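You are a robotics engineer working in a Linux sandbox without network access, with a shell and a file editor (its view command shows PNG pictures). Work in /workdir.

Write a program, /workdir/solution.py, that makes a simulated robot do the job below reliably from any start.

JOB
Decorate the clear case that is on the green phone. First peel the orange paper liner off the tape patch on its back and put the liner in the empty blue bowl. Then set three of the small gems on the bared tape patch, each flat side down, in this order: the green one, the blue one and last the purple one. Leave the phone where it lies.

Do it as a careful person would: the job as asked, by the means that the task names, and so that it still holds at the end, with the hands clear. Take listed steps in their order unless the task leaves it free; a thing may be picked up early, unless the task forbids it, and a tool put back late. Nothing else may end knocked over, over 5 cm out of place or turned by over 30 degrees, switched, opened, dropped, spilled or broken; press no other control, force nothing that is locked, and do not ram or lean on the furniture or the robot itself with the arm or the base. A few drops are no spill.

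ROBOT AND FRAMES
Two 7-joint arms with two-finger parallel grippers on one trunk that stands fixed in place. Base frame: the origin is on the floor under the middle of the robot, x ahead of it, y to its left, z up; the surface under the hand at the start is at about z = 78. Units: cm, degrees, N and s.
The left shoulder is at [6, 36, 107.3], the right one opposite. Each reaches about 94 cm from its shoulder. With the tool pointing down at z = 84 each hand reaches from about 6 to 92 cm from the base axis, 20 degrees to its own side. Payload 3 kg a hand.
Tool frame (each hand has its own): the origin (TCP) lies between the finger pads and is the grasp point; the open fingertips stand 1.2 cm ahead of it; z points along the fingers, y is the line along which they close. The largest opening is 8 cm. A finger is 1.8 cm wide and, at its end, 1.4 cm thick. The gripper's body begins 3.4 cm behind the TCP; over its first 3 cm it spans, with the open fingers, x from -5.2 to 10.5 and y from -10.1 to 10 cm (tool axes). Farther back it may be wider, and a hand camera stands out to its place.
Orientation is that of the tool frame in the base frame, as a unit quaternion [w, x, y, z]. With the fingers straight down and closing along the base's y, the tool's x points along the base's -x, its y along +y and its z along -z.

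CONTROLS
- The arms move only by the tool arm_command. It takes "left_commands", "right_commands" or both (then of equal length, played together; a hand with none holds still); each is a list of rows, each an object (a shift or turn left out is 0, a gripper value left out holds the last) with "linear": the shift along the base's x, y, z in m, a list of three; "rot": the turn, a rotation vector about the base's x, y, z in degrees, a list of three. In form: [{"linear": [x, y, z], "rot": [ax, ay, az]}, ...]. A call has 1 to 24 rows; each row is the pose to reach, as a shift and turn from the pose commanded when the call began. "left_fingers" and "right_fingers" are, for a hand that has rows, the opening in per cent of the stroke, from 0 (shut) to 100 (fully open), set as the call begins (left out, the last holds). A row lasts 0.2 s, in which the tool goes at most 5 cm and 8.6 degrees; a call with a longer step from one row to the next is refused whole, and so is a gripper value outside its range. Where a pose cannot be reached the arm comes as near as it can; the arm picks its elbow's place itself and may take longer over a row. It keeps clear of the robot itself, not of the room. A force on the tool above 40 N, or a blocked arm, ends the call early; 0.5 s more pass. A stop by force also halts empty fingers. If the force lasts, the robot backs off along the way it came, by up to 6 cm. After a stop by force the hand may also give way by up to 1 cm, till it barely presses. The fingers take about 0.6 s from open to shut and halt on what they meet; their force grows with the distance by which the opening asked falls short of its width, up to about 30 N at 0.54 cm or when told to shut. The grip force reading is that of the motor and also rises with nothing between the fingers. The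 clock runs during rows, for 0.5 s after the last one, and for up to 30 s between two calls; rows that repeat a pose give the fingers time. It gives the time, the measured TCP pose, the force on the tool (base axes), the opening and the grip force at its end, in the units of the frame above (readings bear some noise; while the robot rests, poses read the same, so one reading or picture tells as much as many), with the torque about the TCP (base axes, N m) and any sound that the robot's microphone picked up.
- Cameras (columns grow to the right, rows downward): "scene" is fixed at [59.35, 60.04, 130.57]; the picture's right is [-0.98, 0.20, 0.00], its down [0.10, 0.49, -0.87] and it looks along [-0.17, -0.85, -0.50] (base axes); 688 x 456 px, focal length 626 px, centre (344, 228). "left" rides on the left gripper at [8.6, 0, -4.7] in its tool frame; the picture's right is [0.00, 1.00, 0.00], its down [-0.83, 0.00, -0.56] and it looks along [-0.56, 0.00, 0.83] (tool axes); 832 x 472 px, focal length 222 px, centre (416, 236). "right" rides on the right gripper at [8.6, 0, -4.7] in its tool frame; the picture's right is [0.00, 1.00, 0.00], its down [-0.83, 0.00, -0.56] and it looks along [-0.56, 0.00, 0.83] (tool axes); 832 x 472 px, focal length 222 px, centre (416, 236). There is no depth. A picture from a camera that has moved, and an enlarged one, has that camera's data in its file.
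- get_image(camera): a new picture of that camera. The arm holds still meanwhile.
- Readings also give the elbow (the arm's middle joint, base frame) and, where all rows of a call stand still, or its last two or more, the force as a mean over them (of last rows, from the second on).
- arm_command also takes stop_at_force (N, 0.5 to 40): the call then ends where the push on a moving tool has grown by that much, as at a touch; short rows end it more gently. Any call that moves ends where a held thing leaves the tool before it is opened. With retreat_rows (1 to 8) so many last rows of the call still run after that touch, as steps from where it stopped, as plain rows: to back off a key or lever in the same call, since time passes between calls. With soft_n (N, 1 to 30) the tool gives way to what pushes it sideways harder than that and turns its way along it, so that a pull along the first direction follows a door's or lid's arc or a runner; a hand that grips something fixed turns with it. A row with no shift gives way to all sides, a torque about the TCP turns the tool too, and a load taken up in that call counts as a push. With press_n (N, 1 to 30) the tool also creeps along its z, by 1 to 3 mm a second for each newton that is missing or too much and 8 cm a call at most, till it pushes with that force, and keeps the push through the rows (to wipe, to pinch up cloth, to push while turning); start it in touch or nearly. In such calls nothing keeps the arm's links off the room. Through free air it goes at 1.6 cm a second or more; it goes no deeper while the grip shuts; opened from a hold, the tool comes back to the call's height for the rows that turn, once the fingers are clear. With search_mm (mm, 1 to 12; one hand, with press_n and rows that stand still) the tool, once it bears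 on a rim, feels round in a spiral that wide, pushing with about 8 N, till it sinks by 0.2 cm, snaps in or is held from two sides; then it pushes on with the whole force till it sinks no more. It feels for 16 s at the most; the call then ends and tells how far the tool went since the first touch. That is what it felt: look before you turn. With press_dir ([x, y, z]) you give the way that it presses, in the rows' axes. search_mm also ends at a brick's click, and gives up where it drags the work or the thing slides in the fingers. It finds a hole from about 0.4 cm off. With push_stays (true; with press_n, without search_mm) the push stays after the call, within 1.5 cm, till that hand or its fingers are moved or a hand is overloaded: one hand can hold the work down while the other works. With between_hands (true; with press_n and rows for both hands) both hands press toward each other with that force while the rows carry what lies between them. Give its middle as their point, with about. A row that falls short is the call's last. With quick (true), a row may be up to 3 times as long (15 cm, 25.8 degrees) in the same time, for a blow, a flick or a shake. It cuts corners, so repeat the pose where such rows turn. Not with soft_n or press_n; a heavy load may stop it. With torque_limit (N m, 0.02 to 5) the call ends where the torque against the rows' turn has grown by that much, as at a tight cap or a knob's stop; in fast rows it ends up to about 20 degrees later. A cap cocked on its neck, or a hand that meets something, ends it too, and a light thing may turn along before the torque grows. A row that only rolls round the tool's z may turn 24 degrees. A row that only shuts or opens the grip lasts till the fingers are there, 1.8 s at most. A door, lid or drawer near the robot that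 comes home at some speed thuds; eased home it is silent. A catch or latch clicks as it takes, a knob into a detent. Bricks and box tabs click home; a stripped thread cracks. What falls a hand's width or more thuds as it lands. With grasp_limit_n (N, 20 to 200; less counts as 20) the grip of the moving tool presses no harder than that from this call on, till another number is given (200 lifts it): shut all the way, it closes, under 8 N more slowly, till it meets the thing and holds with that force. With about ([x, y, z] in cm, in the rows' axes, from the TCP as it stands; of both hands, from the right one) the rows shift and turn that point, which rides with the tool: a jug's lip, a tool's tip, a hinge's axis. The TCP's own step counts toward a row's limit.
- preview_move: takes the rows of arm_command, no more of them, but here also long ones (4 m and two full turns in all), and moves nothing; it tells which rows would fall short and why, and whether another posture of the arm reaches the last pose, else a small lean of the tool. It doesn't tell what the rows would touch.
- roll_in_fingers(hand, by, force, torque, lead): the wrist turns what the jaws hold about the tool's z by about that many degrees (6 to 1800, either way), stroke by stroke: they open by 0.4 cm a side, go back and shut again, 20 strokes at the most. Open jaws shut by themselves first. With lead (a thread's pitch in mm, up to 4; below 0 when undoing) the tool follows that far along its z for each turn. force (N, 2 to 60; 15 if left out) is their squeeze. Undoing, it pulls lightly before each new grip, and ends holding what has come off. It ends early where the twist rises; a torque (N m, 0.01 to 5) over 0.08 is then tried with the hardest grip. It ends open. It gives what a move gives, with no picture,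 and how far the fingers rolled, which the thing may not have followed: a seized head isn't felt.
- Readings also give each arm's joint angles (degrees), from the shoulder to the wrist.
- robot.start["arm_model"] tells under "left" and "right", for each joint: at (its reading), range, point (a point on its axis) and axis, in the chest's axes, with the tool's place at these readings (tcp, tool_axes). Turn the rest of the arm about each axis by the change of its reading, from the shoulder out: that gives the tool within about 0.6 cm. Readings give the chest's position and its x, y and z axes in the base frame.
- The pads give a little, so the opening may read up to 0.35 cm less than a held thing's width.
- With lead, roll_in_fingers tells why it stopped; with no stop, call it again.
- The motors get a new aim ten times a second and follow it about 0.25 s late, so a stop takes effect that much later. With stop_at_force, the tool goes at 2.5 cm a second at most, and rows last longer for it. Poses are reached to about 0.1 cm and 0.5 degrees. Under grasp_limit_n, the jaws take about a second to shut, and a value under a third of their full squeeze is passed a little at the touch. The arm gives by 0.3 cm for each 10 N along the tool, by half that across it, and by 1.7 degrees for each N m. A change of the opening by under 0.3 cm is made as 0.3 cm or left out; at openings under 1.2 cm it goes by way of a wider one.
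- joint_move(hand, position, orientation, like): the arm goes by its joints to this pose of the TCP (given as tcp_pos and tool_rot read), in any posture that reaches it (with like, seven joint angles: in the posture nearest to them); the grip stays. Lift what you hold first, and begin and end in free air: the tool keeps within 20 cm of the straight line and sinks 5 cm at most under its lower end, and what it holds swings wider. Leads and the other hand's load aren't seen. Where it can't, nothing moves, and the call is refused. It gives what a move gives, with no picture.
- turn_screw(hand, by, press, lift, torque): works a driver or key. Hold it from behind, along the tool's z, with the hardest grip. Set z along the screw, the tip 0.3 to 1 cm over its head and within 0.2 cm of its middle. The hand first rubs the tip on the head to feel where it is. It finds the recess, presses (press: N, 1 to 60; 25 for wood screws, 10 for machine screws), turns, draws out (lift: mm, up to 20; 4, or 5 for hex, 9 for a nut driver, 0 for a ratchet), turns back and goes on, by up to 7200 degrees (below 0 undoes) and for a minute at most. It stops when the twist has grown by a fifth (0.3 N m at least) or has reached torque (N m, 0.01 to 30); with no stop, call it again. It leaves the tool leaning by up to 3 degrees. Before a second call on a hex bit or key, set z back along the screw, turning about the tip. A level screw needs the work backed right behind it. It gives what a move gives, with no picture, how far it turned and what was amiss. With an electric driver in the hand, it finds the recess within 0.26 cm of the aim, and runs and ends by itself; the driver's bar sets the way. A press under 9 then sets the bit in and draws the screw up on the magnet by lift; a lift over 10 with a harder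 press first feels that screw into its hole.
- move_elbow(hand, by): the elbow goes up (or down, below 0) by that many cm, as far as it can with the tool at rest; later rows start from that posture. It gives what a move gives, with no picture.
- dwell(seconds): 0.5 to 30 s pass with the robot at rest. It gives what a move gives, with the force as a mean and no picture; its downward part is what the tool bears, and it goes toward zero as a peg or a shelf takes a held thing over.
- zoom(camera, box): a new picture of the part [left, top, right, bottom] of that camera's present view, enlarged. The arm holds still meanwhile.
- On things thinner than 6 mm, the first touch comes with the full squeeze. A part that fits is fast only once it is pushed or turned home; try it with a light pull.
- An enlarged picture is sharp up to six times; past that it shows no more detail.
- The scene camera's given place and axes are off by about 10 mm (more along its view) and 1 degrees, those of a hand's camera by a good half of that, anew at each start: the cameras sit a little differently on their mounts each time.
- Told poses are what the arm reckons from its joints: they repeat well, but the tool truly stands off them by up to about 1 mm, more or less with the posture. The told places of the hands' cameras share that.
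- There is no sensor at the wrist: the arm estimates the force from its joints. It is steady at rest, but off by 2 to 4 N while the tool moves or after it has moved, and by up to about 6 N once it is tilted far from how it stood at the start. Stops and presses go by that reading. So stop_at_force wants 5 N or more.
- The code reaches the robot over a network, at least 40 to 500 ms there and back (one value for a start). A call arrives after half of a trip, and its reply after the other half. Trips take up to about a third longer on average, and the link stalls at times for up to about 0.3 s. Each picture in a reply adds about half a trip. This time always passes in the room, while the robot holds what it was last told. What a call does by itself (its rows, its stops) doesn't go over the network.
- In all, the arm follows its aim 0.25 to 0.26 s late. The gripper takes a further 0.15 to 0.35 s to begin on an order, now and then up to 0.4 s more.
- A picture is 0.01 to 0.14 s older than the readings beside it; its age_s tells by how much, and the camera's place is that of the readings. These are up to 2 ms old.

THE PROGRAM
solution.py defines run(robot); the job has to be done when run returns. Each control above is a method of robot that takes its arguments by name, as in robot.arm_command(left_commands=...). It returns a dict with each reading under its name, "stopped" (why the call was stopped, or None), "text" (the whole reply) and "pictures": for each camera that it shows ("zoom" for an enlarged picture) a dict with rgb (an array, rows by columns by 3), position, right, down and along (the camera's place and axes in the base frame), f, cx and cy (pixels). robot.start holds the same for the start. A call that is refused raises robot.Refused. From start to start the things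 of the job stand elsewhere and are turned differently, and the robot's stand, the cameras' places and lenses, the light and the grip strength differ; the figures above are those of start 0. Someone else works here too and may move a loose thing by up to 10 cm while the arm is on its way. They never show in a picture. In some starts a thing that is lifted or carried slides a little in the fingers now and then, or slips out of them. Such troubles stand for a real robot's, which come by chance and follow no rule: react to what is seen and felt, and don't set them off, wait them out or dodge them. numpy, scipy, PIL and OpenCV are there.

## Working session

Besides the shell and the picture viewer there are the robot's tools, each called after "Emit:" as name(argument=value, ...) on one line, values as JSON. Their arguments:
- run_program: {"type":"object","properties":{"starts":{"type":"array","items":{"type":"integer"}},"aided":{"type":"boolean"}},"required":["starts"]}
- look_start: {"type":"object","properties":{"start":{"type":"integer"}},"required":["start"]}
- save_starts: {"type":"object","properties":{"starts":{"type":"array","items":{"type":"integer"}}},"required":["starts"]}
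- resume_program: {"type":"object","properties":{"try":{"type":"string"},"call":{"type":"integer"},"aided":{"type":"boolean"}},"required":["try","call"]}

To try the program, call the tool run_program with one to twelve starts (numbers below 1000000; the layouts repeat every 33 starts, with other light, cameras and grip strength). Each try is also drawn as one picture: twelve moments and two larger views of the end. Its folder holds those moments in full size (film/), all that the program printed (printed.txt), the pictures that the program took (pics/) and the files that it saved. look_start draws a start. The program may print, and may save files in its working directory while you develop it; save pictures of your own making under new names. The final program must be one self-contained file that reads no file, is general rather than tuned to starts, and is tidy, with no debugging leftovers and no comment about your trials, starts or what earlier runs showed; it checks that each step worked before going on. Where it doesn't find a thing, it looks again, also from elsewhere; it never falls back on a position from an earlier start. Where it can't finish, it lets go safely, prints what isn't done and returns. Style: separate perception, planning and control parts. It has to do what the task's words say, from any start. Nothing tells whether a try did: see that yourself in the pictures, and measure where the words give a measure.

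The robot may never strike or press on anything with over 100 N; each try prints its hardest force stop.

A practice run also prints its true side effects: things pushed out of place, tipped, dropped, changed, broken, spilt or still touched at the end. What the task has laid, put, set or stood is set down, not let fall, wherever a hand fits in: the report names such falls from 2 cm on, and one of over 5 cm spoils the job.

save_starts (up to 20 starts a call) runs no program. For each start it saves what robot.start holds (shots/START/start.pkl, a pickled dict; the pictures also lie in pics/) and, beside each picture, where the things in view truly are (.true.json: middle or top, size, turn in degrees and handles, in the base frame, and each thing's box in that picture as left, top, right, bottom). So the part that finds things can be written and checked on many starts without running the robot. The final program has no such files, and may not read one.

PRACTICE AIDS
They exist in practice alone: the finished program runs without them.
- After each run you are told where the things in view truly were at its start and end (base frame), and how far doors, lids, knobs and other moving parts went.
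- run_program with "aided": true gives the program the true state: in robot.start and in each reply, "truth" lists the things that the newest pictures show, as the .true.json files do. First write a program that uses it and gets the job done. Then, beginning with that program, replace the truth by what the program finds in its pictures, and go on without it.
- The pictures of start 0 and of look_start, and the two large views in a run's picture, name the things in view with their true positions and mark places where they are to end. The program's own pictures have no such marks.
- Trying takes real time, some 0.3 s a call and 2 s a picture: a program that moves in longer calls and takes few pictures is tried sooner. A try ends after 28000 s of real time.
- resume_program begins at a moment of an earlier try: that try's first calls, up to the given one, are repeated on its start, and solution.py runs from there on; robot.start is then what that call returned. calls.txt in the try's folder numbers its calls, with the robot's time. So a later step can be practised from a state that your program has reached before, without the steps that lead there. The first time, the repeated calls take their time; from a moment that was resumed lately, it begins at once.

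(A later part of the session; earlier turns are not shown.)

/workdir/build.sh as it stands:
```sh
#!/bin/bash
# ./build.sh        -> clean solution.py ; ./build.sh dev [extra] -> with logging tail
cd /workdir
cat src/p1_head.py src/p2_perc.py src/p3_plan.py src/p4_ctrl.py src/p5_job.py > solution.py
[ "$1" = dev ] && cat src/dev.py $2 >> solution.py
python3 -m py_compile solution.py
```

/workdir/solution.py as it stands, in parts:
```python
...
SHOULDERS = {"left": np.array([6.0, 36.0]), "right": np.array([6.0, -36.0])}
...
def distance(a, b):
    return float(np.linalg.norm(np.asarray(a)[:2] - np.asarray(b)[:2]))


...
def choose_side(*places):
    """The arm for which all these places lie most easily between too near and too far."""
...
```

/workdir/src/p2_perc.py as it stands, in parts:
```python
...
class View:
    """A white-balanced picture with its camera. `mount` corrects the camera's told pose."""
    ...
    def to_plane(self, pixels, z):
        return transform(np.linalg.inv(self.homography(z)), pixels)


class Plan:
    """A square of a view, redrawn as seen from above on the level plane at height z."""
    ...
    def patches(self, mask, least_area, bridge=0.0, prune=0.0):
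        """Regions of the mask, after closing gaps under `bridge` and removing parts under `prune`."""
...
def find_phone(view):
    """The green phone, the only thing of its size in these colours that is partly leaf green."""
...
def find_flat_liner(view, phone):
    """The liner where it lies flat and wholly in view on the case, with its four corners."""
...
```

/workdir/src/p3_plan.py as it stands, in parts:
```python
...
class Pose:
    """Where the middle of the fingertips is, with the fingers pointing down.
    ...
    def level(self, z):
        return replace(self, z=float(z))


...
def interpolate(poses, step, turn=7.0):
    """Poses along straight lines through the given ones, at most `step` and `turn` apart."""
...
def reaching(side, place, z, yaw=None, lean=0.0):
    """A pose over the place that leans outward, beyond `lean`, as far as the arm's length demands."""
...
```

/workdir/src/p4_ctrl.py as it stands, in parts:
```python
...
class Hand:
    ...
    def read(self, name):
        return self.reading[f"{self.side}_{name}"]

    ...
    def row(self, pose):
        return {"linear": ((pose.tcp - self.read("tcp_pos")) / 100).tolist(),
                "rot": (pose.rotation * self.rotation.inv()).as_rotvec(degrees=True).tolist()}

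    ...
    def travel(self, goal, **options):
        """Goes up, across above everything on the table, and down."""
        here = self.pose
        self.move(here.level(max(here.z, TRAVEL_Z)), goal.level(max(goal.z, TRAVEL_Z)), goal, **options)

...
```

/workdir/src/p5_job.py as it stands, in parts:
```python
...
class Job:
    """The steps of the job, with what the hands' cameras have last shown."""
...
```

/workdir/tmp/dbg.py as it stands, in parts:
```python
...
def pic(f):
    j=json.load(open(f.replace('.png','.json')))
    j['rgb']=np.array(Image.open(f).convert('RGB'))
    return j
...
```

```bash
cd /workdir && cat tmp/dbg.py && cat tmp/sum.sh tmp/mont.py && ls runs/030_start5/pics | head -40 && head -40 runs/030_start5/log.txt | cut -c1-220
```

```text
import sys,json,glob,numpy as np
sys.path.insert(0,'/workdir')
from PIL import Image
import solution as S
def pic(f):
    j=json.load(open(f.replace('.png','.json')))
    j['rgb']=np.array(Image.open(f).convert('RGB'))
    return j
if __name__=='__main__':
    for f in sorted(glob.glob(sys.argv[1]+'/pics/*_[lr]*.png')):
        p=pic(f)
        v=S.View(p); ph=S.find_phone(v)
        print(f[-14:], v.position.round(0), None if ph is None else (ph.centre.round(1), round(ph.angle), round(ph.length,1), round(ph.width,1)))
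#!/bin/bash
for d in runs/$1_start*; do echo "== $d"; grep -E "${2:-^(TROUBLE in (set_gem|remove_liner|calibrate)|END|SET False)}" $d/log.txt | sed 's/array//g' | cut -c1-170; grep "^SET" $d/log.txt | tail -1; grep "^PHONE" $d/log.txt | sed -n '1p;$p' | cut -c1-33 | tr '\n' ' '; echo; done
import sys,numpy as np
from PIL import Image, ImageDraw
def mont(files,out,cols,scale=1.0,labels=None):
    ims=[Image.open(f).convert('RGB') if isinstance(f,str) else Image.fromarray(f) for f in files]
    w=max(i.width for i in ims);h=max(i.height for i in ims)
    w=int(w*scale);h=int(h*scale)
    rows=(len(ims)+cols-1)//cols
    M=Image.new('RGB',(w*cols,h*rows))
    for k,i in enumerate(ims):
        i=i.resize((int(i.width*scale),int(i.height*scale)),Image.LANCZOS)
        d=ImageDraw.Draw(i); d.text((3,3),str(labels[k]) if labels else (files[k] if isinstance(files[k],str) else str(k)),fill=(255,0,0))
        M.paste(i,((k%cols)*w,(k//cols)*h))
    M.save(out)
if __name__=='__main__':
    mont(sys.argv[4:],sys.argv[1],int(sys.argv[2]),float(sys.argv[3]))
000_left.json
000_left.png
000_right.json
000_right.png
000_scene.json
000_scene.png
003_left.json
003_left.png
006_left.json
006_left.png
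008_left.json
008_left.png
010_left.json
010_left.png
013_left.json
013_left.png
015_left.json
015_left.png
017_left.json
017_left.png
021_left.json
021_left.png
024_left.json
024_left.png
026_left.json
026_left.png
028_left.json
028_left.png
031_left.json
031_left.png
033_left.json
033_left.png
037_left.json
037_left.png
039_left.json
039_left.png
041_left.json
041_left.png
044_left.json
044_left.png
> calibrate ['left']
  2.4 r n9   -> 43.97,-47.95,101.98 y30 l0.0 gap 8.01 gf 0.0 F [0.0, -0.4, -1.5]  
  3.9 l n4 op8.00  -> 61.20,25.61,97.82 y0 l-0.1 gap 8.01 gf 0.0 F [1.6, -1.5, 0.4]  
> view_phone ['left']
  6.4 l n8   -> 64.50,4.06,91.99 y-28 l0.2 gap 8.01 gf 0.0 F [-0.3, -0.7, -1.6]  
PHONE [64.9, 5.1, 78.5] -86.0 seen [65.91  4.98] 4.4 16.7 8.3 off 0.0
  9.0 l n8   -> 63.44,4.87,92.99 y-84 l-0.1 gap 8.01 gf 0.1 F [0.4, -1.9, -1.0]  
  10.3 l n2   -> 63.39,4.72,85.12 y-83 l0.0 gap 8.01 gf 0.1 F [1.7, 0.6, -0.4]  
  12.8 l n8   -> 63.41,4.82,84.94 y-28 l0.1 gap 8.01 gf 0.1 F [-0.1, -0.7, -0.8]  
  15.6 l n8   -> 63.42,4.74,84.93 y26 l-0.3 gap 8.01 gf 0.0 F [1.0, -2.9, 0.8]  
  17.1 l n3   -> 63.38,4.84,92.99 y26 l0.0 gap 8.01 gf 0.1 F [-0.2, -1.1, -1.3]  
TROUBLE in calibrate the liner was not seen from enough sides
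> calibrate ['left']
  18.8 l n4 op8.00  -> 63.40,4.82,92.99 y26 l0.0 gap 8.01 gf 0.0 F [-0.1, -1.3, -1.0]  
> view_phone ['left']
  21.4 l n10   -> 64.46,4.84,92.04 y-28 l0.1 gap 8.01 gf 0.2 F [0.8, -1.5, -1.5]  
PHONE [64.9, 5.1, 78.5] -86.0 seen [65.95  4.9 ] 4.6 16.7 8.3 off 0.0
  24.0 l n8   -> 63.45,4.73,92.96 y-84 l-0.2 gap 8.01 gf 0.0 F [-0.4, -1.6, -0.5]  
  25.3 l n2   -> 63.42,4.68,85.02 y-83 l0.3 gap 8.01 gf 0.0 F [1.6, -1.6, -2.1]  
  27.8 l n8   -> 63.52,4.71,85.00 y-28 l-0.1 gap 8.01 gf 0.0 F [1.3, 0.0, -0.4]  
  30.3 l n8   -> 63.49,4.71,85.05 y26 l-0.0 gap 8.01 gf 0.0 F [1.4, -1.3, -0.8]  
  31.6 l n2   -> 63.40,4.72,92.97 y26 l-0.1 gap 8.01 gf 0.1 F [0.6, 0.0, -2.6]  
TROUBLE in calibrate the liner was not seen from enough sides
> calibrate ['left']
  33.4 l n4 op8.00  -> 63.39,4.71,92.96 y26 l-0.1 gap 8.01 gf 0.0 F [-0.8, 0.4, -0.5]  
> view_phone ['left']
  36.0 l n10   -> 64.43,4.76,92.04 y-28 l-0.0 gap 8.01 gf 0.0 F [-0.9, -0.9, 2.2]  
PHONE [64.9, 5.1, 78.5] -86.0 seen [65.95  4.86] 4.7 16.7 8.3 off 0.0
  38.5 l n8   -> 63.50,4.70,92.97 y-84 l-0.2 gap 8.01 gf 0.1 F [0.2, -0.8, -2.7]  
  40.0 l n2   -> 63.45,4.62,84.92 y-84 l-0.0 gap 8.01 gf 0.0 F [0.8, -1.1, -2.0]  
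  42.5 l n8   -> 63.56,4.70,85.08 y-28 l0.4 gap 8.01 gf 0.0 F [1.4, -1.4, -0.7]  
  45.0 l n8   -> 63.38,4.63,85.02 y26 l0.0 gap 8.01 gf 0.1 F [1.6, -2.4, -1.2]  
  46.3 l n2   -> 63.41,4.62,92.95 y26 l0.0 gap 8.01 gf 0.1 F [2.1, -1.3, 0.1]  
TROUBLE in calibrate the liner was not seen from enough sides
> calibrate ['left']
  48.1 l n4 op8.00  -> 63.42,4.60,93.01 y26 l-0.1 gap 8.01 gf 0.0 F [1.0, -2.5, -0.2]  
> view_phone ['left']
  50.7 l n10   -> 64.53,4.78,91.96 y-28 l-0.3 gap 8.01 gf 0.1 F [0.0, -1.7, 0.1]  
PHONE [64.9, 5.1, 78.5] -86.0 seen [65.95  4.88] 4.7 16.7 8.3 off 0.0
  53.2 l n8   -> 63.46,4.64,93.00 y-84 l0.0 gap 8.01 gf 0.0 F [-2.2, -0.7, -0.1]  
```

```bash
cd /workdir && ./build.sh && cat > tmp/t5.py <<'E'
from dbg import *
import cv2
from dataclasses import replace
d='/workdir/runs/030_start5/pics/'
ph=S.find_phone(S.View(pic(d+'006_left.png')))
for n in ('006','008','010','013','015','017'):
    v=S.View(pic(d+n+'_left.png'))
    plan=S.Plan(v,S.CASE_Z,ph.centre,12,0.03)
    redness = cv2.GaussianBlur(plan.rgb[..., 0].astype(np.float32) - plan.rgb[..., 1], (0, 0), 1.5)
    core = plan.mask("liner")
    mask = (redness > 0.35 * np.median(redness[core])) & plan.seen
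    print(n,[(round(p.length,2),round(p.width,2),round(p.area/p.length/p.width,3)) for p in plan.patches(mask,20,prune=0.5)], S.find_flat_liner(v,ph) is not None)
E
cd tmp && python3 t5.py && python3 mont.py /workdir/tmp/m.png 3 0.6 ../runs/030_start5/pics/{006,008,010,013,015,017}_left.png
```

```text
006 [(11.45, 5.65, 0.985)] True
008 [(11.39, 5.66, 0.978)] True
010 [(12.09, 6.01, 0.982)] False
013 [(12.18, 5.99, 0.986)] False
015 [(12.13, 5.97, 0.988)] False
017 [(11.41, 5.6, 0.984)] True
```

View /workdir/tmp/m.png

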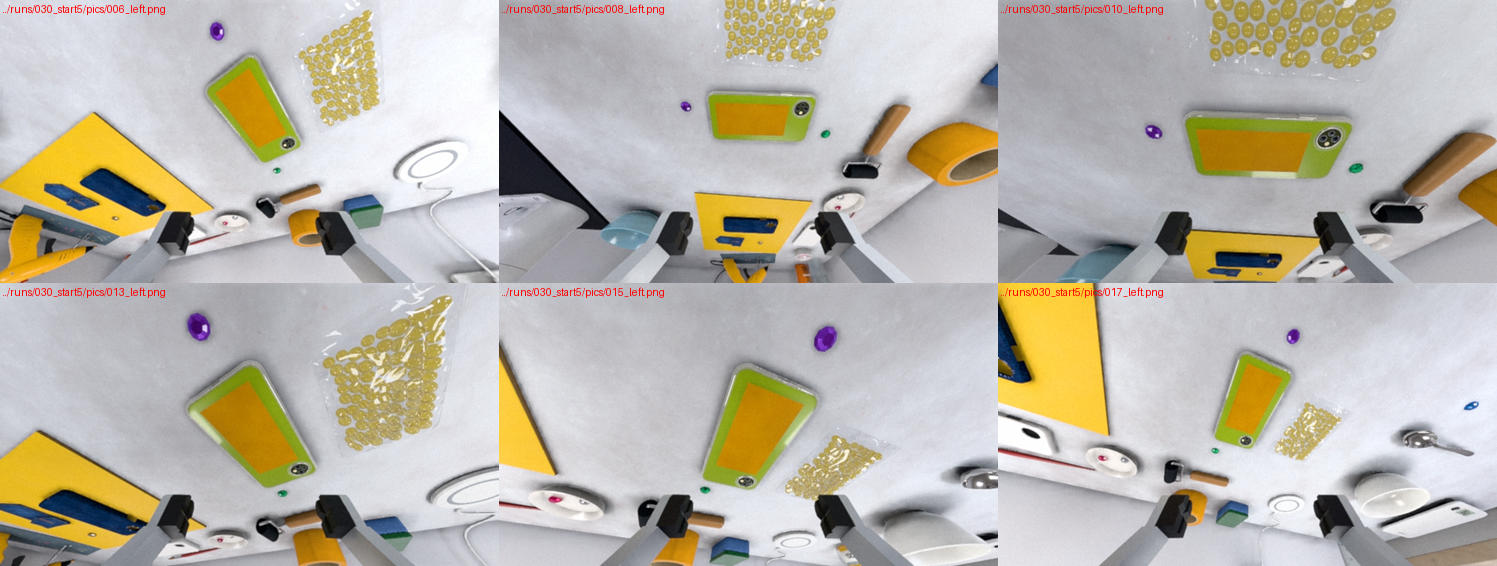

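```bash
cd /workdir && ls shots/5 shots/5/pics && python3 - <<'E'
import json,glob
seen={}
for f in glob.glob('shots/5/pics/*.true.json'):
    j=json.load(open(f))
    L=j if isinstance(j,list) else j.get('things',j)
    for t in L:
        seen[(t['name'],tuple(t['centre']))]=t
for k,t in sorted(seen.items()):
    print(k,t.get('size'),t.get('yaw'),t.get('top'))
print(list(t.keys()))
E
```

```text
shots/5:
pics
start.pkl

shots/5/pics:
000_left.json
000_left.png
000_left.true.json
000_right.json
000_right.png
000_right.true.json
000_scene.json
000_scene.png
000_scene.true.jsonTraceback (most recent call last):
  File "<stdin>", line 7, in <module>
KeyError: 'centre'
```

```bash
cd /workdir && python3 - <<'E'
import json,glob
seen={}
for f in glob.glob('shots/5/pics/*.true.json'):
    j=json.load(open(f))
    L=j if isinstance(j,list) else j.get('things',j)
    for t in L:
        seen[(t['name'],tuple(t.get('centre',t.get('top',[]))))]=t
for k,t in sorted(seen.items()):
    print(k,{a:b for a,b in t.items() if a in('size','yaw','own_size')})
print(list(t.keys()))
E
```

```text
('bead bowl', (69.0, 41.0, 80.8)) {'size': [12.4, 12.1, 5.6], 'yaw': -90.0}
('brass jeans button', (72.0, -41.5, 78.6)) {'size': [1.7, 1.7, 0.5], 'yaw': -90.0}
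('charging pad', (88.0, 28.5, 78.4)) {'size': [10.0, 11.0, 0.9], 'yaw': -90.0}
('clear phone case', (64.9, 5.1, 78.5)) {'size': [7.9, 15.6, 1.0], 'yaw': -86.0}
('denim phone case', (67.0, -28.5, 78.9)) {'size': [7.9, 15.6, 1.0], 'yaw': -89.0}
('denim pocket', (62.2, -41.2, 78.6)) {}
('flat-back gem', (48.8, 36.5, 78.2)) {'size': [1.6, 1.5, 0.5], 'yaw': -90.0}
('flat-back gem', (53.6, 5.7, 78.2)) {'size': [1.6, 1.5, 0.5], 'yaw': -51.0}
('flat-back gem', (76.3, 3.3, 78.2)) {'size': [1.6, 1.5, 0.5], 'yaw': 5.0}
('orange tape liner', (63.6, 4.9, 79.0)) {}
('phone', (64.9, 5.1, 78.5)) {'size': [7.5, 15.2, 0.9], 'yaw': -86.0}
('soaking bowl', (37.1, -28.2, 81.0)) {'size': [13.2, 12.9, 5.9], 'yaw': -99.0}
('spoon', (55.5, 41.0, 78.9)) {'size': [18.9, 3.9, 1.8], 'yaw': -82.0}
('taped case back', (63.7, 5.0, 79.0)) {'size': [7.8, 12.4], 'yaw': -86.0}
('water bead pouch', (64.7, 16.4, 78.6)) {}
('yellow backdrop board', (66.5, -33.5, 78.2)) {'size': [36.0, 29.0, 0.4], 'yaw': -91.0}
['name', 'centre', 'size', 'yaw', 'tilt', 'foot_top_z', 'box']
```

```bash
cd /workdir && cat > tmp/lay.py <<'E'
import json,glob,numpy as np
def things(s):
    seen={}
    for f in glob.glob(f'/workdir/shots/{s}/pics/*.true.json'):
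        j=json.load(open(f))
        L=j if isinstance(j,list) else j.get('things',j)
        for t in L:
            seen[(t['name'],tuple(t.get('centre',t.get('top',[]))))]=t
    return list(seen.values())
if __name__=='__main__':
    import collections
    C=collections.defaultdict(list)
    for s in range(33):
        T=things(s)
        ph=[t for t in T if t['name']=='phone'][0]['centre']
        for t in T:
            c=t.get('centre',t.get('top'))
            C[t['name']].append((c[0]-ph[0],c[1]-ph[1],c[0],c[1],(t.get('size') or [0])[-1]))
    for k,v in C.items():
        v=np.array(v); print(f'{k:22s}',len(v),'rel',v[:,:2].min(0).round(1),v[:,:2].max(0).round(1),'abs',v[:,2:4].min(0).round(1),v[:,2:4].max(0).round(1),'h',v[:,4].max())
E
python3 tmp/lay.py; python3 tmp/mont.py tmp/m.png 2 1.0 shots/{5,3,9,22}/pics/000_scene.png
```

```text
Traceback (most recent call last):
  File "/workdir/tmp/lay.py", line 15, in <module>
    ph=[t for t in T if t['name']=='phone'][0]['centre']
       ~~~~~~~~~~~~~~~~~~~~~~~~~~~~~~~~~~~~^^^
IndexError: list index out of range
```

View /workdir/tmp/m.png

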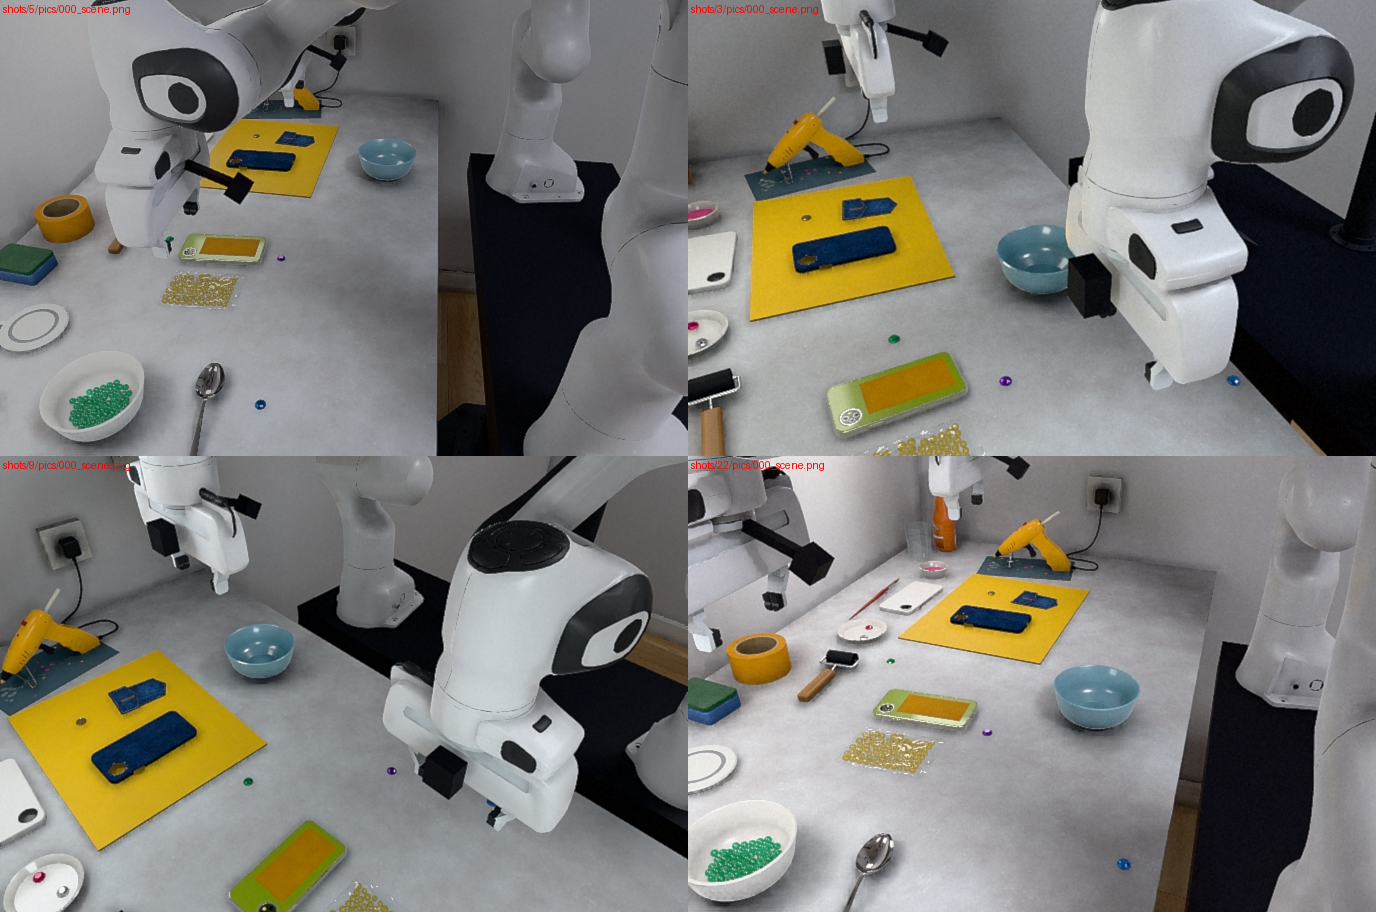

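```bash
cd /workdir && cat > tmp/lay2.py <<'E'
from lay import *
import collections
C=collections.defaultdict(list)
for s in range(33):
    T=things(s)
    P=[t for t in T if t['name'] in('phone','clear phone case')]
    if not P: print('no phone',s); continue
    ph=P[0]['centre']
    G=[t['centre'] for t in T if t['name']=='flat-back gem']
    for t in T:
        c=t.get('centre',t.get('top'))
        C[t['name']].append((c[0]-ph[0],c[1]-ph[1],c[0],c[1],(t.get('size') or [0])[-1]))
    bb=np.array(ph[:2])+[4.1,35.9]
    out=[]
    for g in G:
        g=np.array(g[:2]); e=np.array(ph[:2])-[4,0]
        L=np.array([g+(e-g)*k for k in np.linspace(0,1,50)])
        out.append((tuple((g-ph[:2]).round(0).tolist()),round(np.linalg.norm(L-bb,axis=1).min())))
    print(s,ph[:2],out)
for k,v in C.items():
    v=np.array(v); print(f'{k:22s}',len(v),'rel',v[:,:2].min(0).round(1),v[:,:2].max(0).round(1),'abs',v[:,2:4].min(0).round(1),v[:,2:4].max(0).round(1),'h',v[:,4].max())
E
cd tmp; python3 lay2.py
```

```text
0 [69.9, 0.1] [((-8.0, -8.0), 37), ((-30.0, 2.0), 37), ((-14.0, -5.0), 37)]
no phone 1
2 [64.9, 0.1] [((0.0, -14.0), 37), ((-15.0, 15.0), 28), ((-31.0, 6.0), 37)]
3 [64.9, 10.1] [((-1.0, -10.0), 37), ((-38.0, 13.0), 36), ((-13.0, 3.0), 37), ((22.0, -18.0), 37)]
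4 [64.9, 0.1] [((5.0, -16.0), 37), ((-13.0, 18.0), 25), ((-14.0, 2.0), 37)]
5 [64.9, 5.1] [((11.0, -2.0), 37), ((-16.0, 31.0), 20), ((-11.0, 1.0), 37)]
6 [74.9, 5.1] [((-13.0, -13.0), 37), ((-22.0, 26.0), 27), ((-32.0, 13.0), 36)]
7 [69.9, 0.1] [((-3.0, -10.0), 37), ((-19.0, 23.0), 27), ((-37.0, 0.0), 37)]
8 [64.9, 0.1] [((-17.0, -12.0), 37), ((-24.0, 20.0), 31), ((-39.0, 2.0), 37)]
9 [64.9, 5.1] [((-6.0, -16.0), 37), ((-29.0, 12.0), 36), ((-23.0, -2.0), 37)]
10 [69.9, 5.1] [((10.0, -13.0), 37), ((-10.0, 20.0), 21), ((-34.0, 5.0), 37)]
11 [64.9, 5.1] [((12.0, -1.0), 36), ((-20.0, 7.0), 36), ((-23.0, 4.0), 37), ((22.0, -18.0), 37), ((24.0, -22.0), 37)]
12 [59.9, 5.1] [((-6.0, -7.0), 37), ((-30.0, 9.0), 37), ((-38.0, -1.0), 37), ((22.0, -18.0), 37)]
13 [69.9, 0.1] [((7.0, -13.0), 37), ((-8.0, 22.0), 18), ((-35.0, -9.0), 37)]
14 [59.9, 5.1] [((2.0, -15.0), 37), ((-35.0, 15.0), 36), ((-18.0, -5.0), 37)]
15 [64.9, 10.1] [((-1.0, -14.0), 37), ((-19.0, 21.0), 27), ((-28.0, -7.0), 37)]
16 [64.9, 5.1] [((10.0, -10.0), 37), ((-5.0, 18.0), 20), ((-23.0, 14.0), 34)]
17 [69.9, 10.1] [((10.0, -13.0), 37), ((-24.0, 31.0), 26), ((-17.0, -8.0), 37)]
no phone 18
19 [64.9, 0.1] [((8.0, -10.0), 37), ((-34.0, 2.0), 37), ((-31.0, -1.0), 37)]
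20 [59.9, 5.1] [((-0.0, -7.0), 37), ((-11.0, 10.0), 30), ((-35.0, -1.0), 37), ((22.0, -18.0), 37)]
21 [69.9, 0.1] [((-15.0, -7.0), 37), ((-27.0, 23.0), 31), ((-33.0, 13.0), 36)]
no phone 22
no phone 23
24 [59.9, 5.1] [((-6.0, -16.0), 37), ((-22.0, 27.0), 27), ((-30.0, -2.0), 37), ((22.0, -18.0), 37), ((24.0, -22.0), 37)]
25 [69.9, 10.1] [((8.0, -15.0), 37), ((-25.0, 33.0), 26), ((-27.0, 7.0), 37), ((22.0, -18.0), 37), ((24.0, -22.0), 37)]
26 [64.9, 5.1] [((11.0, -8.0), 37), ((-14.0, 15.0), 27), ((-12.0, 1.0), 37)]
27 [64.9, 5.1] [((-8.0, -9.0), 37), ((-15.0, 21.0), 24), ((-36.0, 4.0), 37), ((22.0, -18.0), 37), ((24.0, -22.0), 37)]
28 [69.9, 5.1] [((-6.0, -8.0), 37), ((-28.0, 30.0), 29), ((-27.0, -6.0), 37)]
no phone 29
30 [59.9, 5.1] [((13.0, -15.0), 37), ((-38.0, 12.0), 37), ((-15.0, 7.0), 35), ((22.0, -18.0), 37)]
31 [69.9, 0.1] [((1.0, -14.0), 37), ((-23.0, 28.0), 27), ((-33.0, -3.0), 37)]
32 [69.9, 5.1] [((-1.0, -9.0), 37), ((-25.0, 21.0), 31), ((-13.0, -4.0), 37)]
orange tape liner      28 rel [-1.3 -0.2] [-1.3 -0.2] abs [58.6 -0.1] [73.6  9.9] h 0.0
soaking bowl           28 rel [-34.1 -38.9] [-17.9   6.1] abs [ 25.8 -38.8] [47.5 14.8] h 5.9
flat-back gem          96 rel [-38.5 -22.4] [23.6 32.7] abs [ 21.8 -17.3] [93.5 42.8] h 0.5
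taped case back        28 rel [-1.2 -0.1] [-1.2 -0.1] abs [58.7  0. ] [73.7 10. ] h 12.4
water bead pouch       26 rel [-0.2 11.3] [-0.2 11.3] abs [59.7 11.4] [74.7 21.4] h 0.0
clear phone case       28 rel [0. 0.] [0. 0.] abs [59.9  0.1] [74.9 10.1] h 1.0
phone                  27 rel [0. 0.] [0. 0.] abs [59.9  0.1] [74.9 10.1] h 0.9
denim phone case       28 rel [  2.1 -33.6] [  2.1 -33.6] abs [ 62.  -33.5] [ 77.  -23.5] h 1.0
spoon                  28 rel [-9.4 35.9] [-9.4 35.9] abs [50.5 36. ] [65.5 46. ] h 1.8
yellow backdrop board  28 rel [  1.6 -38.6] [  1.6 -38.6] abs [ 61.5 -38.5] [ 76.5 -28.5] h 0.4
denim pocket           25 rel [ -2.7 -46.3] [ -2.7 -46.2] abs [ 57.2 -46.2] [ 72.2 -36.1] h 0.0
bead bowl              25 rel [ 4.1 35.9] [ 4.1 35.9] abs [64. 36.] [79. 46.] h 5.6
brass jeans button     21 rel [  7.1 -46.6] [  7.1 -46.6] abs [ 67.  -46.5] [ 82.  -36.5] h 0.5
rubber hand roller     5 rel [20.2 -2.2] [20.2 -2.2] abs [80.1 -2.1] [90.1  2.9] h 1.6
dry beads jar lid      10 rel [21.1 38.9] [21.1 38.9] abs [81. 39.] [91. 49.] h 1.2
charging pad           6 rel [23.1 23.4] [23.1 23.4] abs [83.  23.5] [93.  28.5] h 0.9
dry beads jar          3 rel [21.1 38.9] [21.1 38.9] abs [81. 39.] [91. 44.] h 5.3
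loaded glue stick      2 rel [ -0.1 -66.5] [ -0.1 -66.5] abs [ 69.8 -61.4] [ 74.8 -61.4] h 0.0
gem dish               2 rel [ 23.6 -20.1] [ 23.6 -20.1] abs [ 83.5 -15. ] [ 88.5 -15. ] h 1.4
kitchen scale tare button 1 rel [ 1.5 63.4] [ 1.5 63.4] abs [71.4 73.5] [71.4 73.5] h 0.0
rubber roll            2 rel [20.6 -8.6] [20.6 -8.6] abs [80.5 -8.5] [90.5 -3.5] h 0.0
```

```bash
cd /workdir/tmp && cat > lay3.py <<'E'
from lay import *
import sys; sys.path.insert(0,'/workdir')
import solution as S
for s in range(33):
    T=things(s)
    B=[t for t in T if t['name']=='soaking bowl']
    L=[t for t in T if t['name'] in('phone','clear phone case','taped case back')]
    b=np.array(B[0]['centre'][:2]) if B else None
    ph=np.array(L[0]['centre'][:2]) if L else None
    if b is None or ph is None: print(s,b,ph); continue
    d=lambda p:[round(S.distance(p,S.SHOULDERS[k])) for k in('left','right')]
    print(s,'bowl',b,d(b),'ph',d(ph-[4.3,0]),d(ph+[2,0]),S.choose_side(ph-[4.3,0],ph+[1.7,0],b))
E
python3 lay3.py; grep -n "other arm" -B6 ../runs/030_start9/log.txt | head -20 | cut -c1-330
```

```text
68-END (array([64.59,  4.99]), 4.7) was [64.81  5.1 ] 4.2 [([64.9, 5.0, 78.5], -85.0)]
69-  97.5 l n24   -> 65.44,4.78,86.03 y4 l0.1 gap 0.16 gf 19.8 F [-0.3, 1.8, 1.3]  
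70-  101.8 l n19   -> 68.60,4.95,92.30 y4 l0.1 gap 0.16 gf 20.0 F [0.3, 1.6, 1.4]  
71-> check_load ['left', 'liner']
72-> lay_liner_in_bowl ['left']
73-> view_bowl ['left']
74:  105.8 l n18   -> 42.91,-30.71,94.73 y-58 l-0.1 gap 0.16 gf 19.9 F [-0.6, 1.4, 1.3]  ['left hand out of reach, approached as far as the arm can: row 16 (row 16: the arm would meet the other arm; short by 0.6 cm and 1.0 degrees)']
--
80-  121.9 l n24  {'stop_at_force': 5} -> 42.99,-30.70,80.43 y-59 l-0.1 gap 0.16 gf 19.5 F [-0.1, 1.9, 1.4]  
81-  123.9 l n14  {'stop_at_force': 5} -> 42.93,-30.78,79.91 y-58 l-0.1 gap 0.16 gf 19.4 F [-1.2, -0.2, 2.6] ft hand): the force on the tool changed by as much as was asked; the c 
82-  125.7 l n4 op2.70  -> 42.92,-30.78,79.89 y-58 l-0.1 gap 2.66 gf 0.1 F [0.2, 0.5, 2.4]  
83-  127.6 l n7   -> 42.85,-30.75,88.88 y-58 l0.0 gap 2.66 gf 0.0 F [1.1, 0.0, -1.5]  
84-> remove_liner []
85-> view_bowl ['left']
86:  128.8 l n5   -> 42.00,-32.03,91.49 y-60 l-0.1 gap 2.66 gf 0.1 F [0.2, -0.4, 2.2]  ['left hand out of reach, approached as far as the arm can: row 3 (row 3: the arm would meet the other arm; short by 1.6 cm and 1.0 degrees)']
87-TROUBLE in view_bowl the left hand fell short of its goal
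88-TROUBLE in remove_liner the left hand fell short of its goal
89-> remove_liner []
90-> view_bowl ['left']
91:  129.8 l n4   -> 42.02,-32.03,91.50 y-60 l0.0 gap 2.66 gf 0.0 F [0.3, -0.4, 2.2]  ['left hand out of reach, approached as far as the arm can: row 2 (row 2: the arm would meet the other arm; short by 2.0 cm and 2.0 degrees)']Traceback (most recent call last):
  File "/workdir/tmp/lay3.py", line 9, in <module>
    ph=np.array(L[0]['centre'][:2]) if L else None
                ~~~~^^^^^^^^^^
KeyError: 'centre'
```

```bash
cd /workdir/tmp && sed -i "s/if t\['name'\] in('phone','clear phone case','taped case back')/if t['name'] in('phone','clear phone case') and 'centre' in t/" lay3.py && python3 lay3.py
```

```text
0 bowl [ 41.3 -10.8] [59, 43] ph [70, 70] [75, 75] left
1 [ 37.6 -10.4] None
2 bowl [36.2 -4.7] [51, 43] ph [65, 65] [71, 71] left
3 bowl [40.5 -4.5] [53, 47] ph [60, 71] [66, 76] left
4 bowl [ 32.6 -28.6] [70, 28] ph [65, 65] [71, 71] left
5 bowl [ 37.1 -28.2] [71, 32] ph [63, 68] [68, 73] left
6 bowl [ 46.8 -30.2] [78, 41] ph [72, 77] [77, 82] left
7 bowl [ 41.2 -35.7] [80, 35] ph [70, 70] [75, 75] right
8 bowl [ 43.9 -38.8] [84, 38] ph [65, 65] [71, 71] right
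9 bowl [ 40.1 -32.1] [76, 34] ph [63, 68] [68, 73] left
10 bowl [40. -7.] [55, 45] ph [67, 72] [73, 78] left
11 bowl [ 40.5 -19.8] [66, 38] ph [63, 68] [68, 73] left
12 bowl [ 32.9 -14.6] [57, 34] ph [58, 64] [64, 69] left
13 bowl [47.5 -1.3] [56, 54] ph [70, 70] [75, 75] left
14 bowl [38.9 11.2] [41, 58] ph [58, 64] [64, 69] left
15 bowl [ 31.4 -12.4] [55, 35] ph [60, 71] [66, 76] left
16 bowl [ 38.8 -25.8] [70, 34] ph [63, 68] [68, 73] left
17 bowl [38.9 14.8] [39, 61] ph [65, 75] [71, 80] left
18 [ 45.1 -26.1] None
19 bowl [ 38.7 -33.4] [77, 33] ph [65, 65] [71, 71] left
20 bowl [ 25.8 -11.4] [51, 32] ph [58, 64] [64, 69] left
21 bowl [40.1  0.9] [49, 50] ph [70, 70] [75, 75] right
22 [34.3 -7.2] None
23 [ 35.7 -24.9] None
24 bowl [42.  -2.6] [53, 49] ph [58, 64] [64, 69] left
25 bowl [45.7 -2. ] [55, 52] ph [65, 75] [71, 80] left
26 bowl [ 38. -18.] [63, 37] ph [63, 68] [68, 73] left
27 bowl [34.6 -1.3] [47, 45] ph [63, 68] [68, 73] left
28 bowl [ 39.9 -25.7] [70, 35] ph [67, 72] [73, 78] left
29 [ 38.7 -18.5] None
30 bowl [33.2  0.5] [45, 46] ph [58, 64] [64, 69] left
31 bowl [ 47.1 -31. ] [79, 41] ph [70, 70] [75, 75] right
32 bowl [38.4  7.7] [43, 54] ph [67, 72] [73, 78] right
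```

```bash
cd /workdir/tmp && cat > wall.py <<'E'
from dbg import *
for s,px in ((5,[(437,100),(330,97),(437,440)]),(3,[(1003-688,118),(800-688,145)]),(22,[(1216-688,571-456),(1000-688,552-456),(1160-688,900-456)]),(9,[(207,568-456),(130,610-456)])):
    v=S.View(pic(f'/workdir/shots/{s}/pics/000_scene.png'))
    print(s,v.to_plane(np.array(px,float),78).round(0).tolist())
E
python3 wall.py; python3 - <<'E'
import pickle
d=pickle.load(open('/workdir/shots/0/start.pkl','rb'))
for k in ('left','right'):
    m=d['arm_model'][k]
    print(k, m if not isinstance(m,dict) else {a:(b if a!='joints' else None) for a,b in m.items()})
    for j in m.get('joints',[]): print('  ',j)
E
```

```text
5 [[26.0, -79.0], [59.0, -77.0], [26.0, 38.0]]
3 [[24.0, -65.0], [70.0, -66.0]]
22 [[21.0, -80.0], [78.0, -77.0], [21.0, 25.0]]
9 [[27.0, -73.0], [50.0, -68.0]]
left {'at': [17.16, 6.81, 4.88, 113.45, -0.66, 59.75, 22.34], 'range': [[-164.0, 164.0], [-99.0, 99.0], [-164.0, 164.0], [6.0, 174.0], [-164.0, 164.0], [-33.0, 179.0], [-209.0, 119.0]], 'point': [[6.0, 36.0, 0.0], [6.0, 36.0, 0.0], [9.58, 34.9, 31.38], [17.17, 31.82, 30.4], [51.73, 17.71, 18.2], [51.73, 17.71, 18.2], [59.88, 14.37, 7.5]], 'axis': [[0.0, 0.0, -1.0], [0.295, 0.9555, 0.0], [-0.1132, 0.035, -0.993], [0.3747, 0.9271, -0.0101], [-0.7991, 0.3285, 0.5035], [0.3801, 0.9249, -0.0001], [-0.0002, 0.0002, 1.0]], 'slides': [False, False, False, False, False, False, False], 'tcp': [59.88, 14.36, -2.5], 'tool_axes': [[-1.0, 0.0, -0.0002], [0.0, 1.0, -0.0002], [0.0002, -0.0002, -1.0]]}
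right {'at': [8.01, -10.99, 5.63, 140.43, 1.4, 50.5, 12.65], 'range': [[-164.0, 164.0], [-99.0, 99.0], [-164.0, 164.0], [6.0, 174.0], [-164.0, 164.0], [-33.0, 179.0], [-209.0, 119.0]], 'point': [[6.0, -36.0, 0.0], [6.0, -36.0, 0.0], [0.03, -36.84, 31.02], [7.9, -34.92, 32.59], [41.89, -27.08, 14.53], [41.89, -27.08, 14.53], [50.48, -25.15, 3.84]], 'axis': [[0.0, 0.0, 1.0], [-0.1393, 0.9903, 0.0], [-0.1888, -0.0266, 0.9817], [-0.2339, 0.9721, -0.0187], [0.7531, 0.169, -0.6359], [-0.2188, 0.9758, 0.0002], [0.0002, 0.0002, -1.0]], 'slides': [False, False, False, False, False, False, False], 'tcp': [50.48, -25.15, -6.16], 'tool_axes': [[-1.0, 0.0002, -0.0002], [0.0002, 1.0, 0.0002], [0.0002, 0.0002, -1.0]]}
```

```bash
cd /workdir && cat > tmp/e_park.py <<'E'


def run(robot):
    job = Job(robot)
    for idle, work, sg in (("right", "left", -1), ("left", "right", 1)):
        for park in (Pose(44, sg * 48, 118, -sg * 30), Pose(44, sg * 46, 130, -sg * 30), Pose(52, sg * 46, 130, -sg * 30)):
            w = job.hands[work]
            w.travel(Pose(50, -sg * 10, 100, 0), tolerance=5)
            job.hands[idle].travel(park, tolerance=5)
            print(idle, park, job.hands[idle].read("joint angles"), job.hands[idle].read("elbow"))
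            out = []
            for x, y in ((25, 25), (25, 32), (28, 36), (32, 30), (34, 36), (40, 32), (30, 40), (38, 34)):
                p = (x, sg * y)
                res = ''
                for z in (95, 79):
                    g = reaching(work, p, z)
                    rows = [w.row(q) for q in interpolate([w.pose, g.level(95), g], step=10, turn=45)]
                    t = robot.preview_move(**{f"{work}_commands": rows})["text"]
                    res += 'A' if 'other arm' in t else ('x' if 'fall short' in t else '.')
                out.append(f"{x},{y}:{res}")
            print('   ', ' '.join(out))
        job.hands[idle].travel(Pose(44, sg * 46, 102, -sg * 30), tolerance=5)
        print(job.hands[idle].read("joint angles"))
E
./build.sh dev tmp/e_park.py
```

```text
(no output)
```

Emit:
run_program(starts=[3], aided=true)

```text
start 3: the program ran to its end; ended at 65 s after 110 calls; force stops 0; side effects: none; picture: runs/031_start3/film.png
truly, at the start (base frame, cm): orange tape liner middle [63.6, 9.9, 79.0], its own corners [[58.1, 12.1, 79.0], [58.5, 7.0, 79.0], [69.0, 7.8, 79.0], [68.6, 12.9, 79.0]], 100% lying open; soaking bowl middle [40.5, -4.5, 81.0], turned -34.0 degrees; flat-back gem middle [63.5, 0.2, 78.2], turned -146.0 degrees; taped case back top [63.7, 10.0, 79.0], turned -86.0 degrees; flat-back gem middle [26.8, 23.1, 78.2], turned 15.0 degrees; flat-back gem middle [52.3, 12.9, 78.2], turned -2.0 degrees; spoon middle [55.5, 46.0, 78.9], turned -82.0 degrees; denim phone case middle [67.0, -23.5, 78.9], turned -89.0 degrees; water bead pouch middle [64.7, 21.4, 78.6]; yellow backdrop board middle [66.5, -28.5, 78.2], turned -91.0 degrees; denim pocket middle [62.2, -36.1, 78.6], its own corners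 [[58.0, -32.6, 78.5], [57.3, -38.6, 78.5], [62.2, -39.8, 78.8], [63.1, -32.6, 78.7]], 77% lying open; bead bowl middle [69.0, 46.0, 80.8], turned -90.0 degrees; clear phone case middle [64.9, 10.1, 78.5], turned -86.0 degrees; phone middle [64.9, 10.1, 78.5], turned -86.0 degrees; brass jeans button middle [72.0, -36.5, 78.6], turned -90.0 degrees; flat-back gem middle [87.1, -8.1, 78.6], turned -39.0 degrees
truly, at the end (base frame, cm): orange tape liner middle [63.6, 9.9, 79.0], its own corners [[58.1, 12.1, 79.0], [58.5, 7.0, 79.0], [69.0, 7.8, 79.0], [68.6, 12.9, 79.0]], 100% lying open; soaking bowl middle [40.5, -4.5, 81.0], turned -34.0 degrees; flat-back gem middle [63.5, 0.2, 78.2], turned -146.0 degrees; taped case back top [63.7, 10.0, 79.0], turned -86.0 degrees; flat-back gem middle [26.8, 23.1, 78.2], turned 15.0 degrees; flat-back gem middle [52.3, 12.9, 78.2], turned -2.0 degrees; spoon middle [55.5, 46.0, 78.9], turned -82.0 degrees; denim phone case middle [67.0, -23.5, 78.9], turned -89.0 degrees; clear phone case middle [64.9, 10.1, 78.5], turned -86.0 degrees; yellow backdrop board middle [66.5, -28.5, 78.2], turned -91.0 degrees; phone middle [64.9, 10.1, 78.5], turned -86.0 degrees; bead bowl middle [69.0, 46.0, 80.8], turned -90.0 degrees; denim pocket middle [62.2, -36.1, 78.6], its own corners [[58.0, -32.6, 78.5], [57.3, -38.6, 78.5], [62.2, -39.8, 78.8], [63.1, -32.6, 78.7]], 77% lying open; water bead pouch middle [64.7, 21.4, 78.6]; brass jeans button middle [72.0, -36.5, 78.6], turned -90.0 degrees; kitchen scale tare button middle [66.4, 73.5, 79.9], slid to -0.0 (shut 0.0, open 0.2)
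truly, parts that move: loaded glue stick slides from 0 (shut) to 46 (open) mm: 0 at the start, 0 to 0 on the way, 0 at the end; glue gun switch slides from 0 (shut) to 8 (open) mm: -0 at the start, -0 to -0 on the way, -0 at the end; rubber roll turns from 0 (shut) to 360 (open) degrees: 0 at the start, 0 to 0 on the way, 0 at the end; glue gun trigger slides from 0 (shut) to 11 (open) mm: -0 at the start, -0 to -0 on the way, -0 at the end; kitchen scale tare button slides from 0 (shut) to 2 (open) mm: -0 at the start, -0 to -0 on the way, -0 at the end
right Pose(x=44, y=-48, z=118, yaw=30, lean=0.0) [2.1, -30.7, -15.6, 129.8, -8.0, 79.9, -40.1] [-3.18, -38.59, 138.48]
    25,25:.. 25,32:.. 28,36:.. 32,30:.. 34,36:.. 40,32:.. 30,40:.. 38,34:..
right Pose(x=44, y=-46, z=130, yaw=30, lean=0.0) [3.4, -27.1, -12.7, 109.4, -5.8, 97.2, -38.7] [-1.1, -38.19, 139.11]
    25,25:.. 25,32:.x 28,36:.. 32,30:.. 34,36:.. 40,32:.. 30,40:.. 38,34:..
right Pose(x=52, y=-46, z=130, yaw=30, lean=0.0) [4.4, -13.5, -13.9, 97.3, -3.3, 95.8, -39.5] [6.6, -37.89, 139.89]
    25,25:.. 25,32:.x 28,36:.. 32,30:.. 34,36:.. 40,32:.. 30,40:.. 38,34:..
[1.1, -25.5, -15.6, 149.9, -8.2, 55.0, -38.3]
left Pose(x=44, y=48, z=118, yaw=-30, lean=0.0) [0.5, -30.5, -14.3, 129.9, -7.3, 79.8, -40.8] [-3.11, 38.11, 138.6]
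    25,25:.. 25,32:.x 28,36:.. 32,30:.. 34,36:.. 40,32:.. 30,40:.. 38,34:..
left Pose(x=44, y=46, z=130, yaw=-30, lean=0.0) [1.9, -26.8, -11.7, 109.3, -5.1, 97.4, -39.3] [-1.0, 37.9, 139.1]
    25,25:.. 25,32:.x 28,36:.. 32,30:.. 34,36:.. 40,32:.. 30,40:.. 38,34:..
left Pose(x=52, y=46, z=130, yaw=-30, lean=0.0) [2.7, -13.6, -12.5, 97.6, -2.9, 95.6, -39.4] [6.5, 37.8, 139.92]
    25,25:.. 25,32:.x 28,36:.. 32,30:.. 34,36:.. 40,32:.. 30,40:.. 38,34:..
[-0.2, -25.2, -14.3, 149.7, -7.4, 55.0, -39.0]
```

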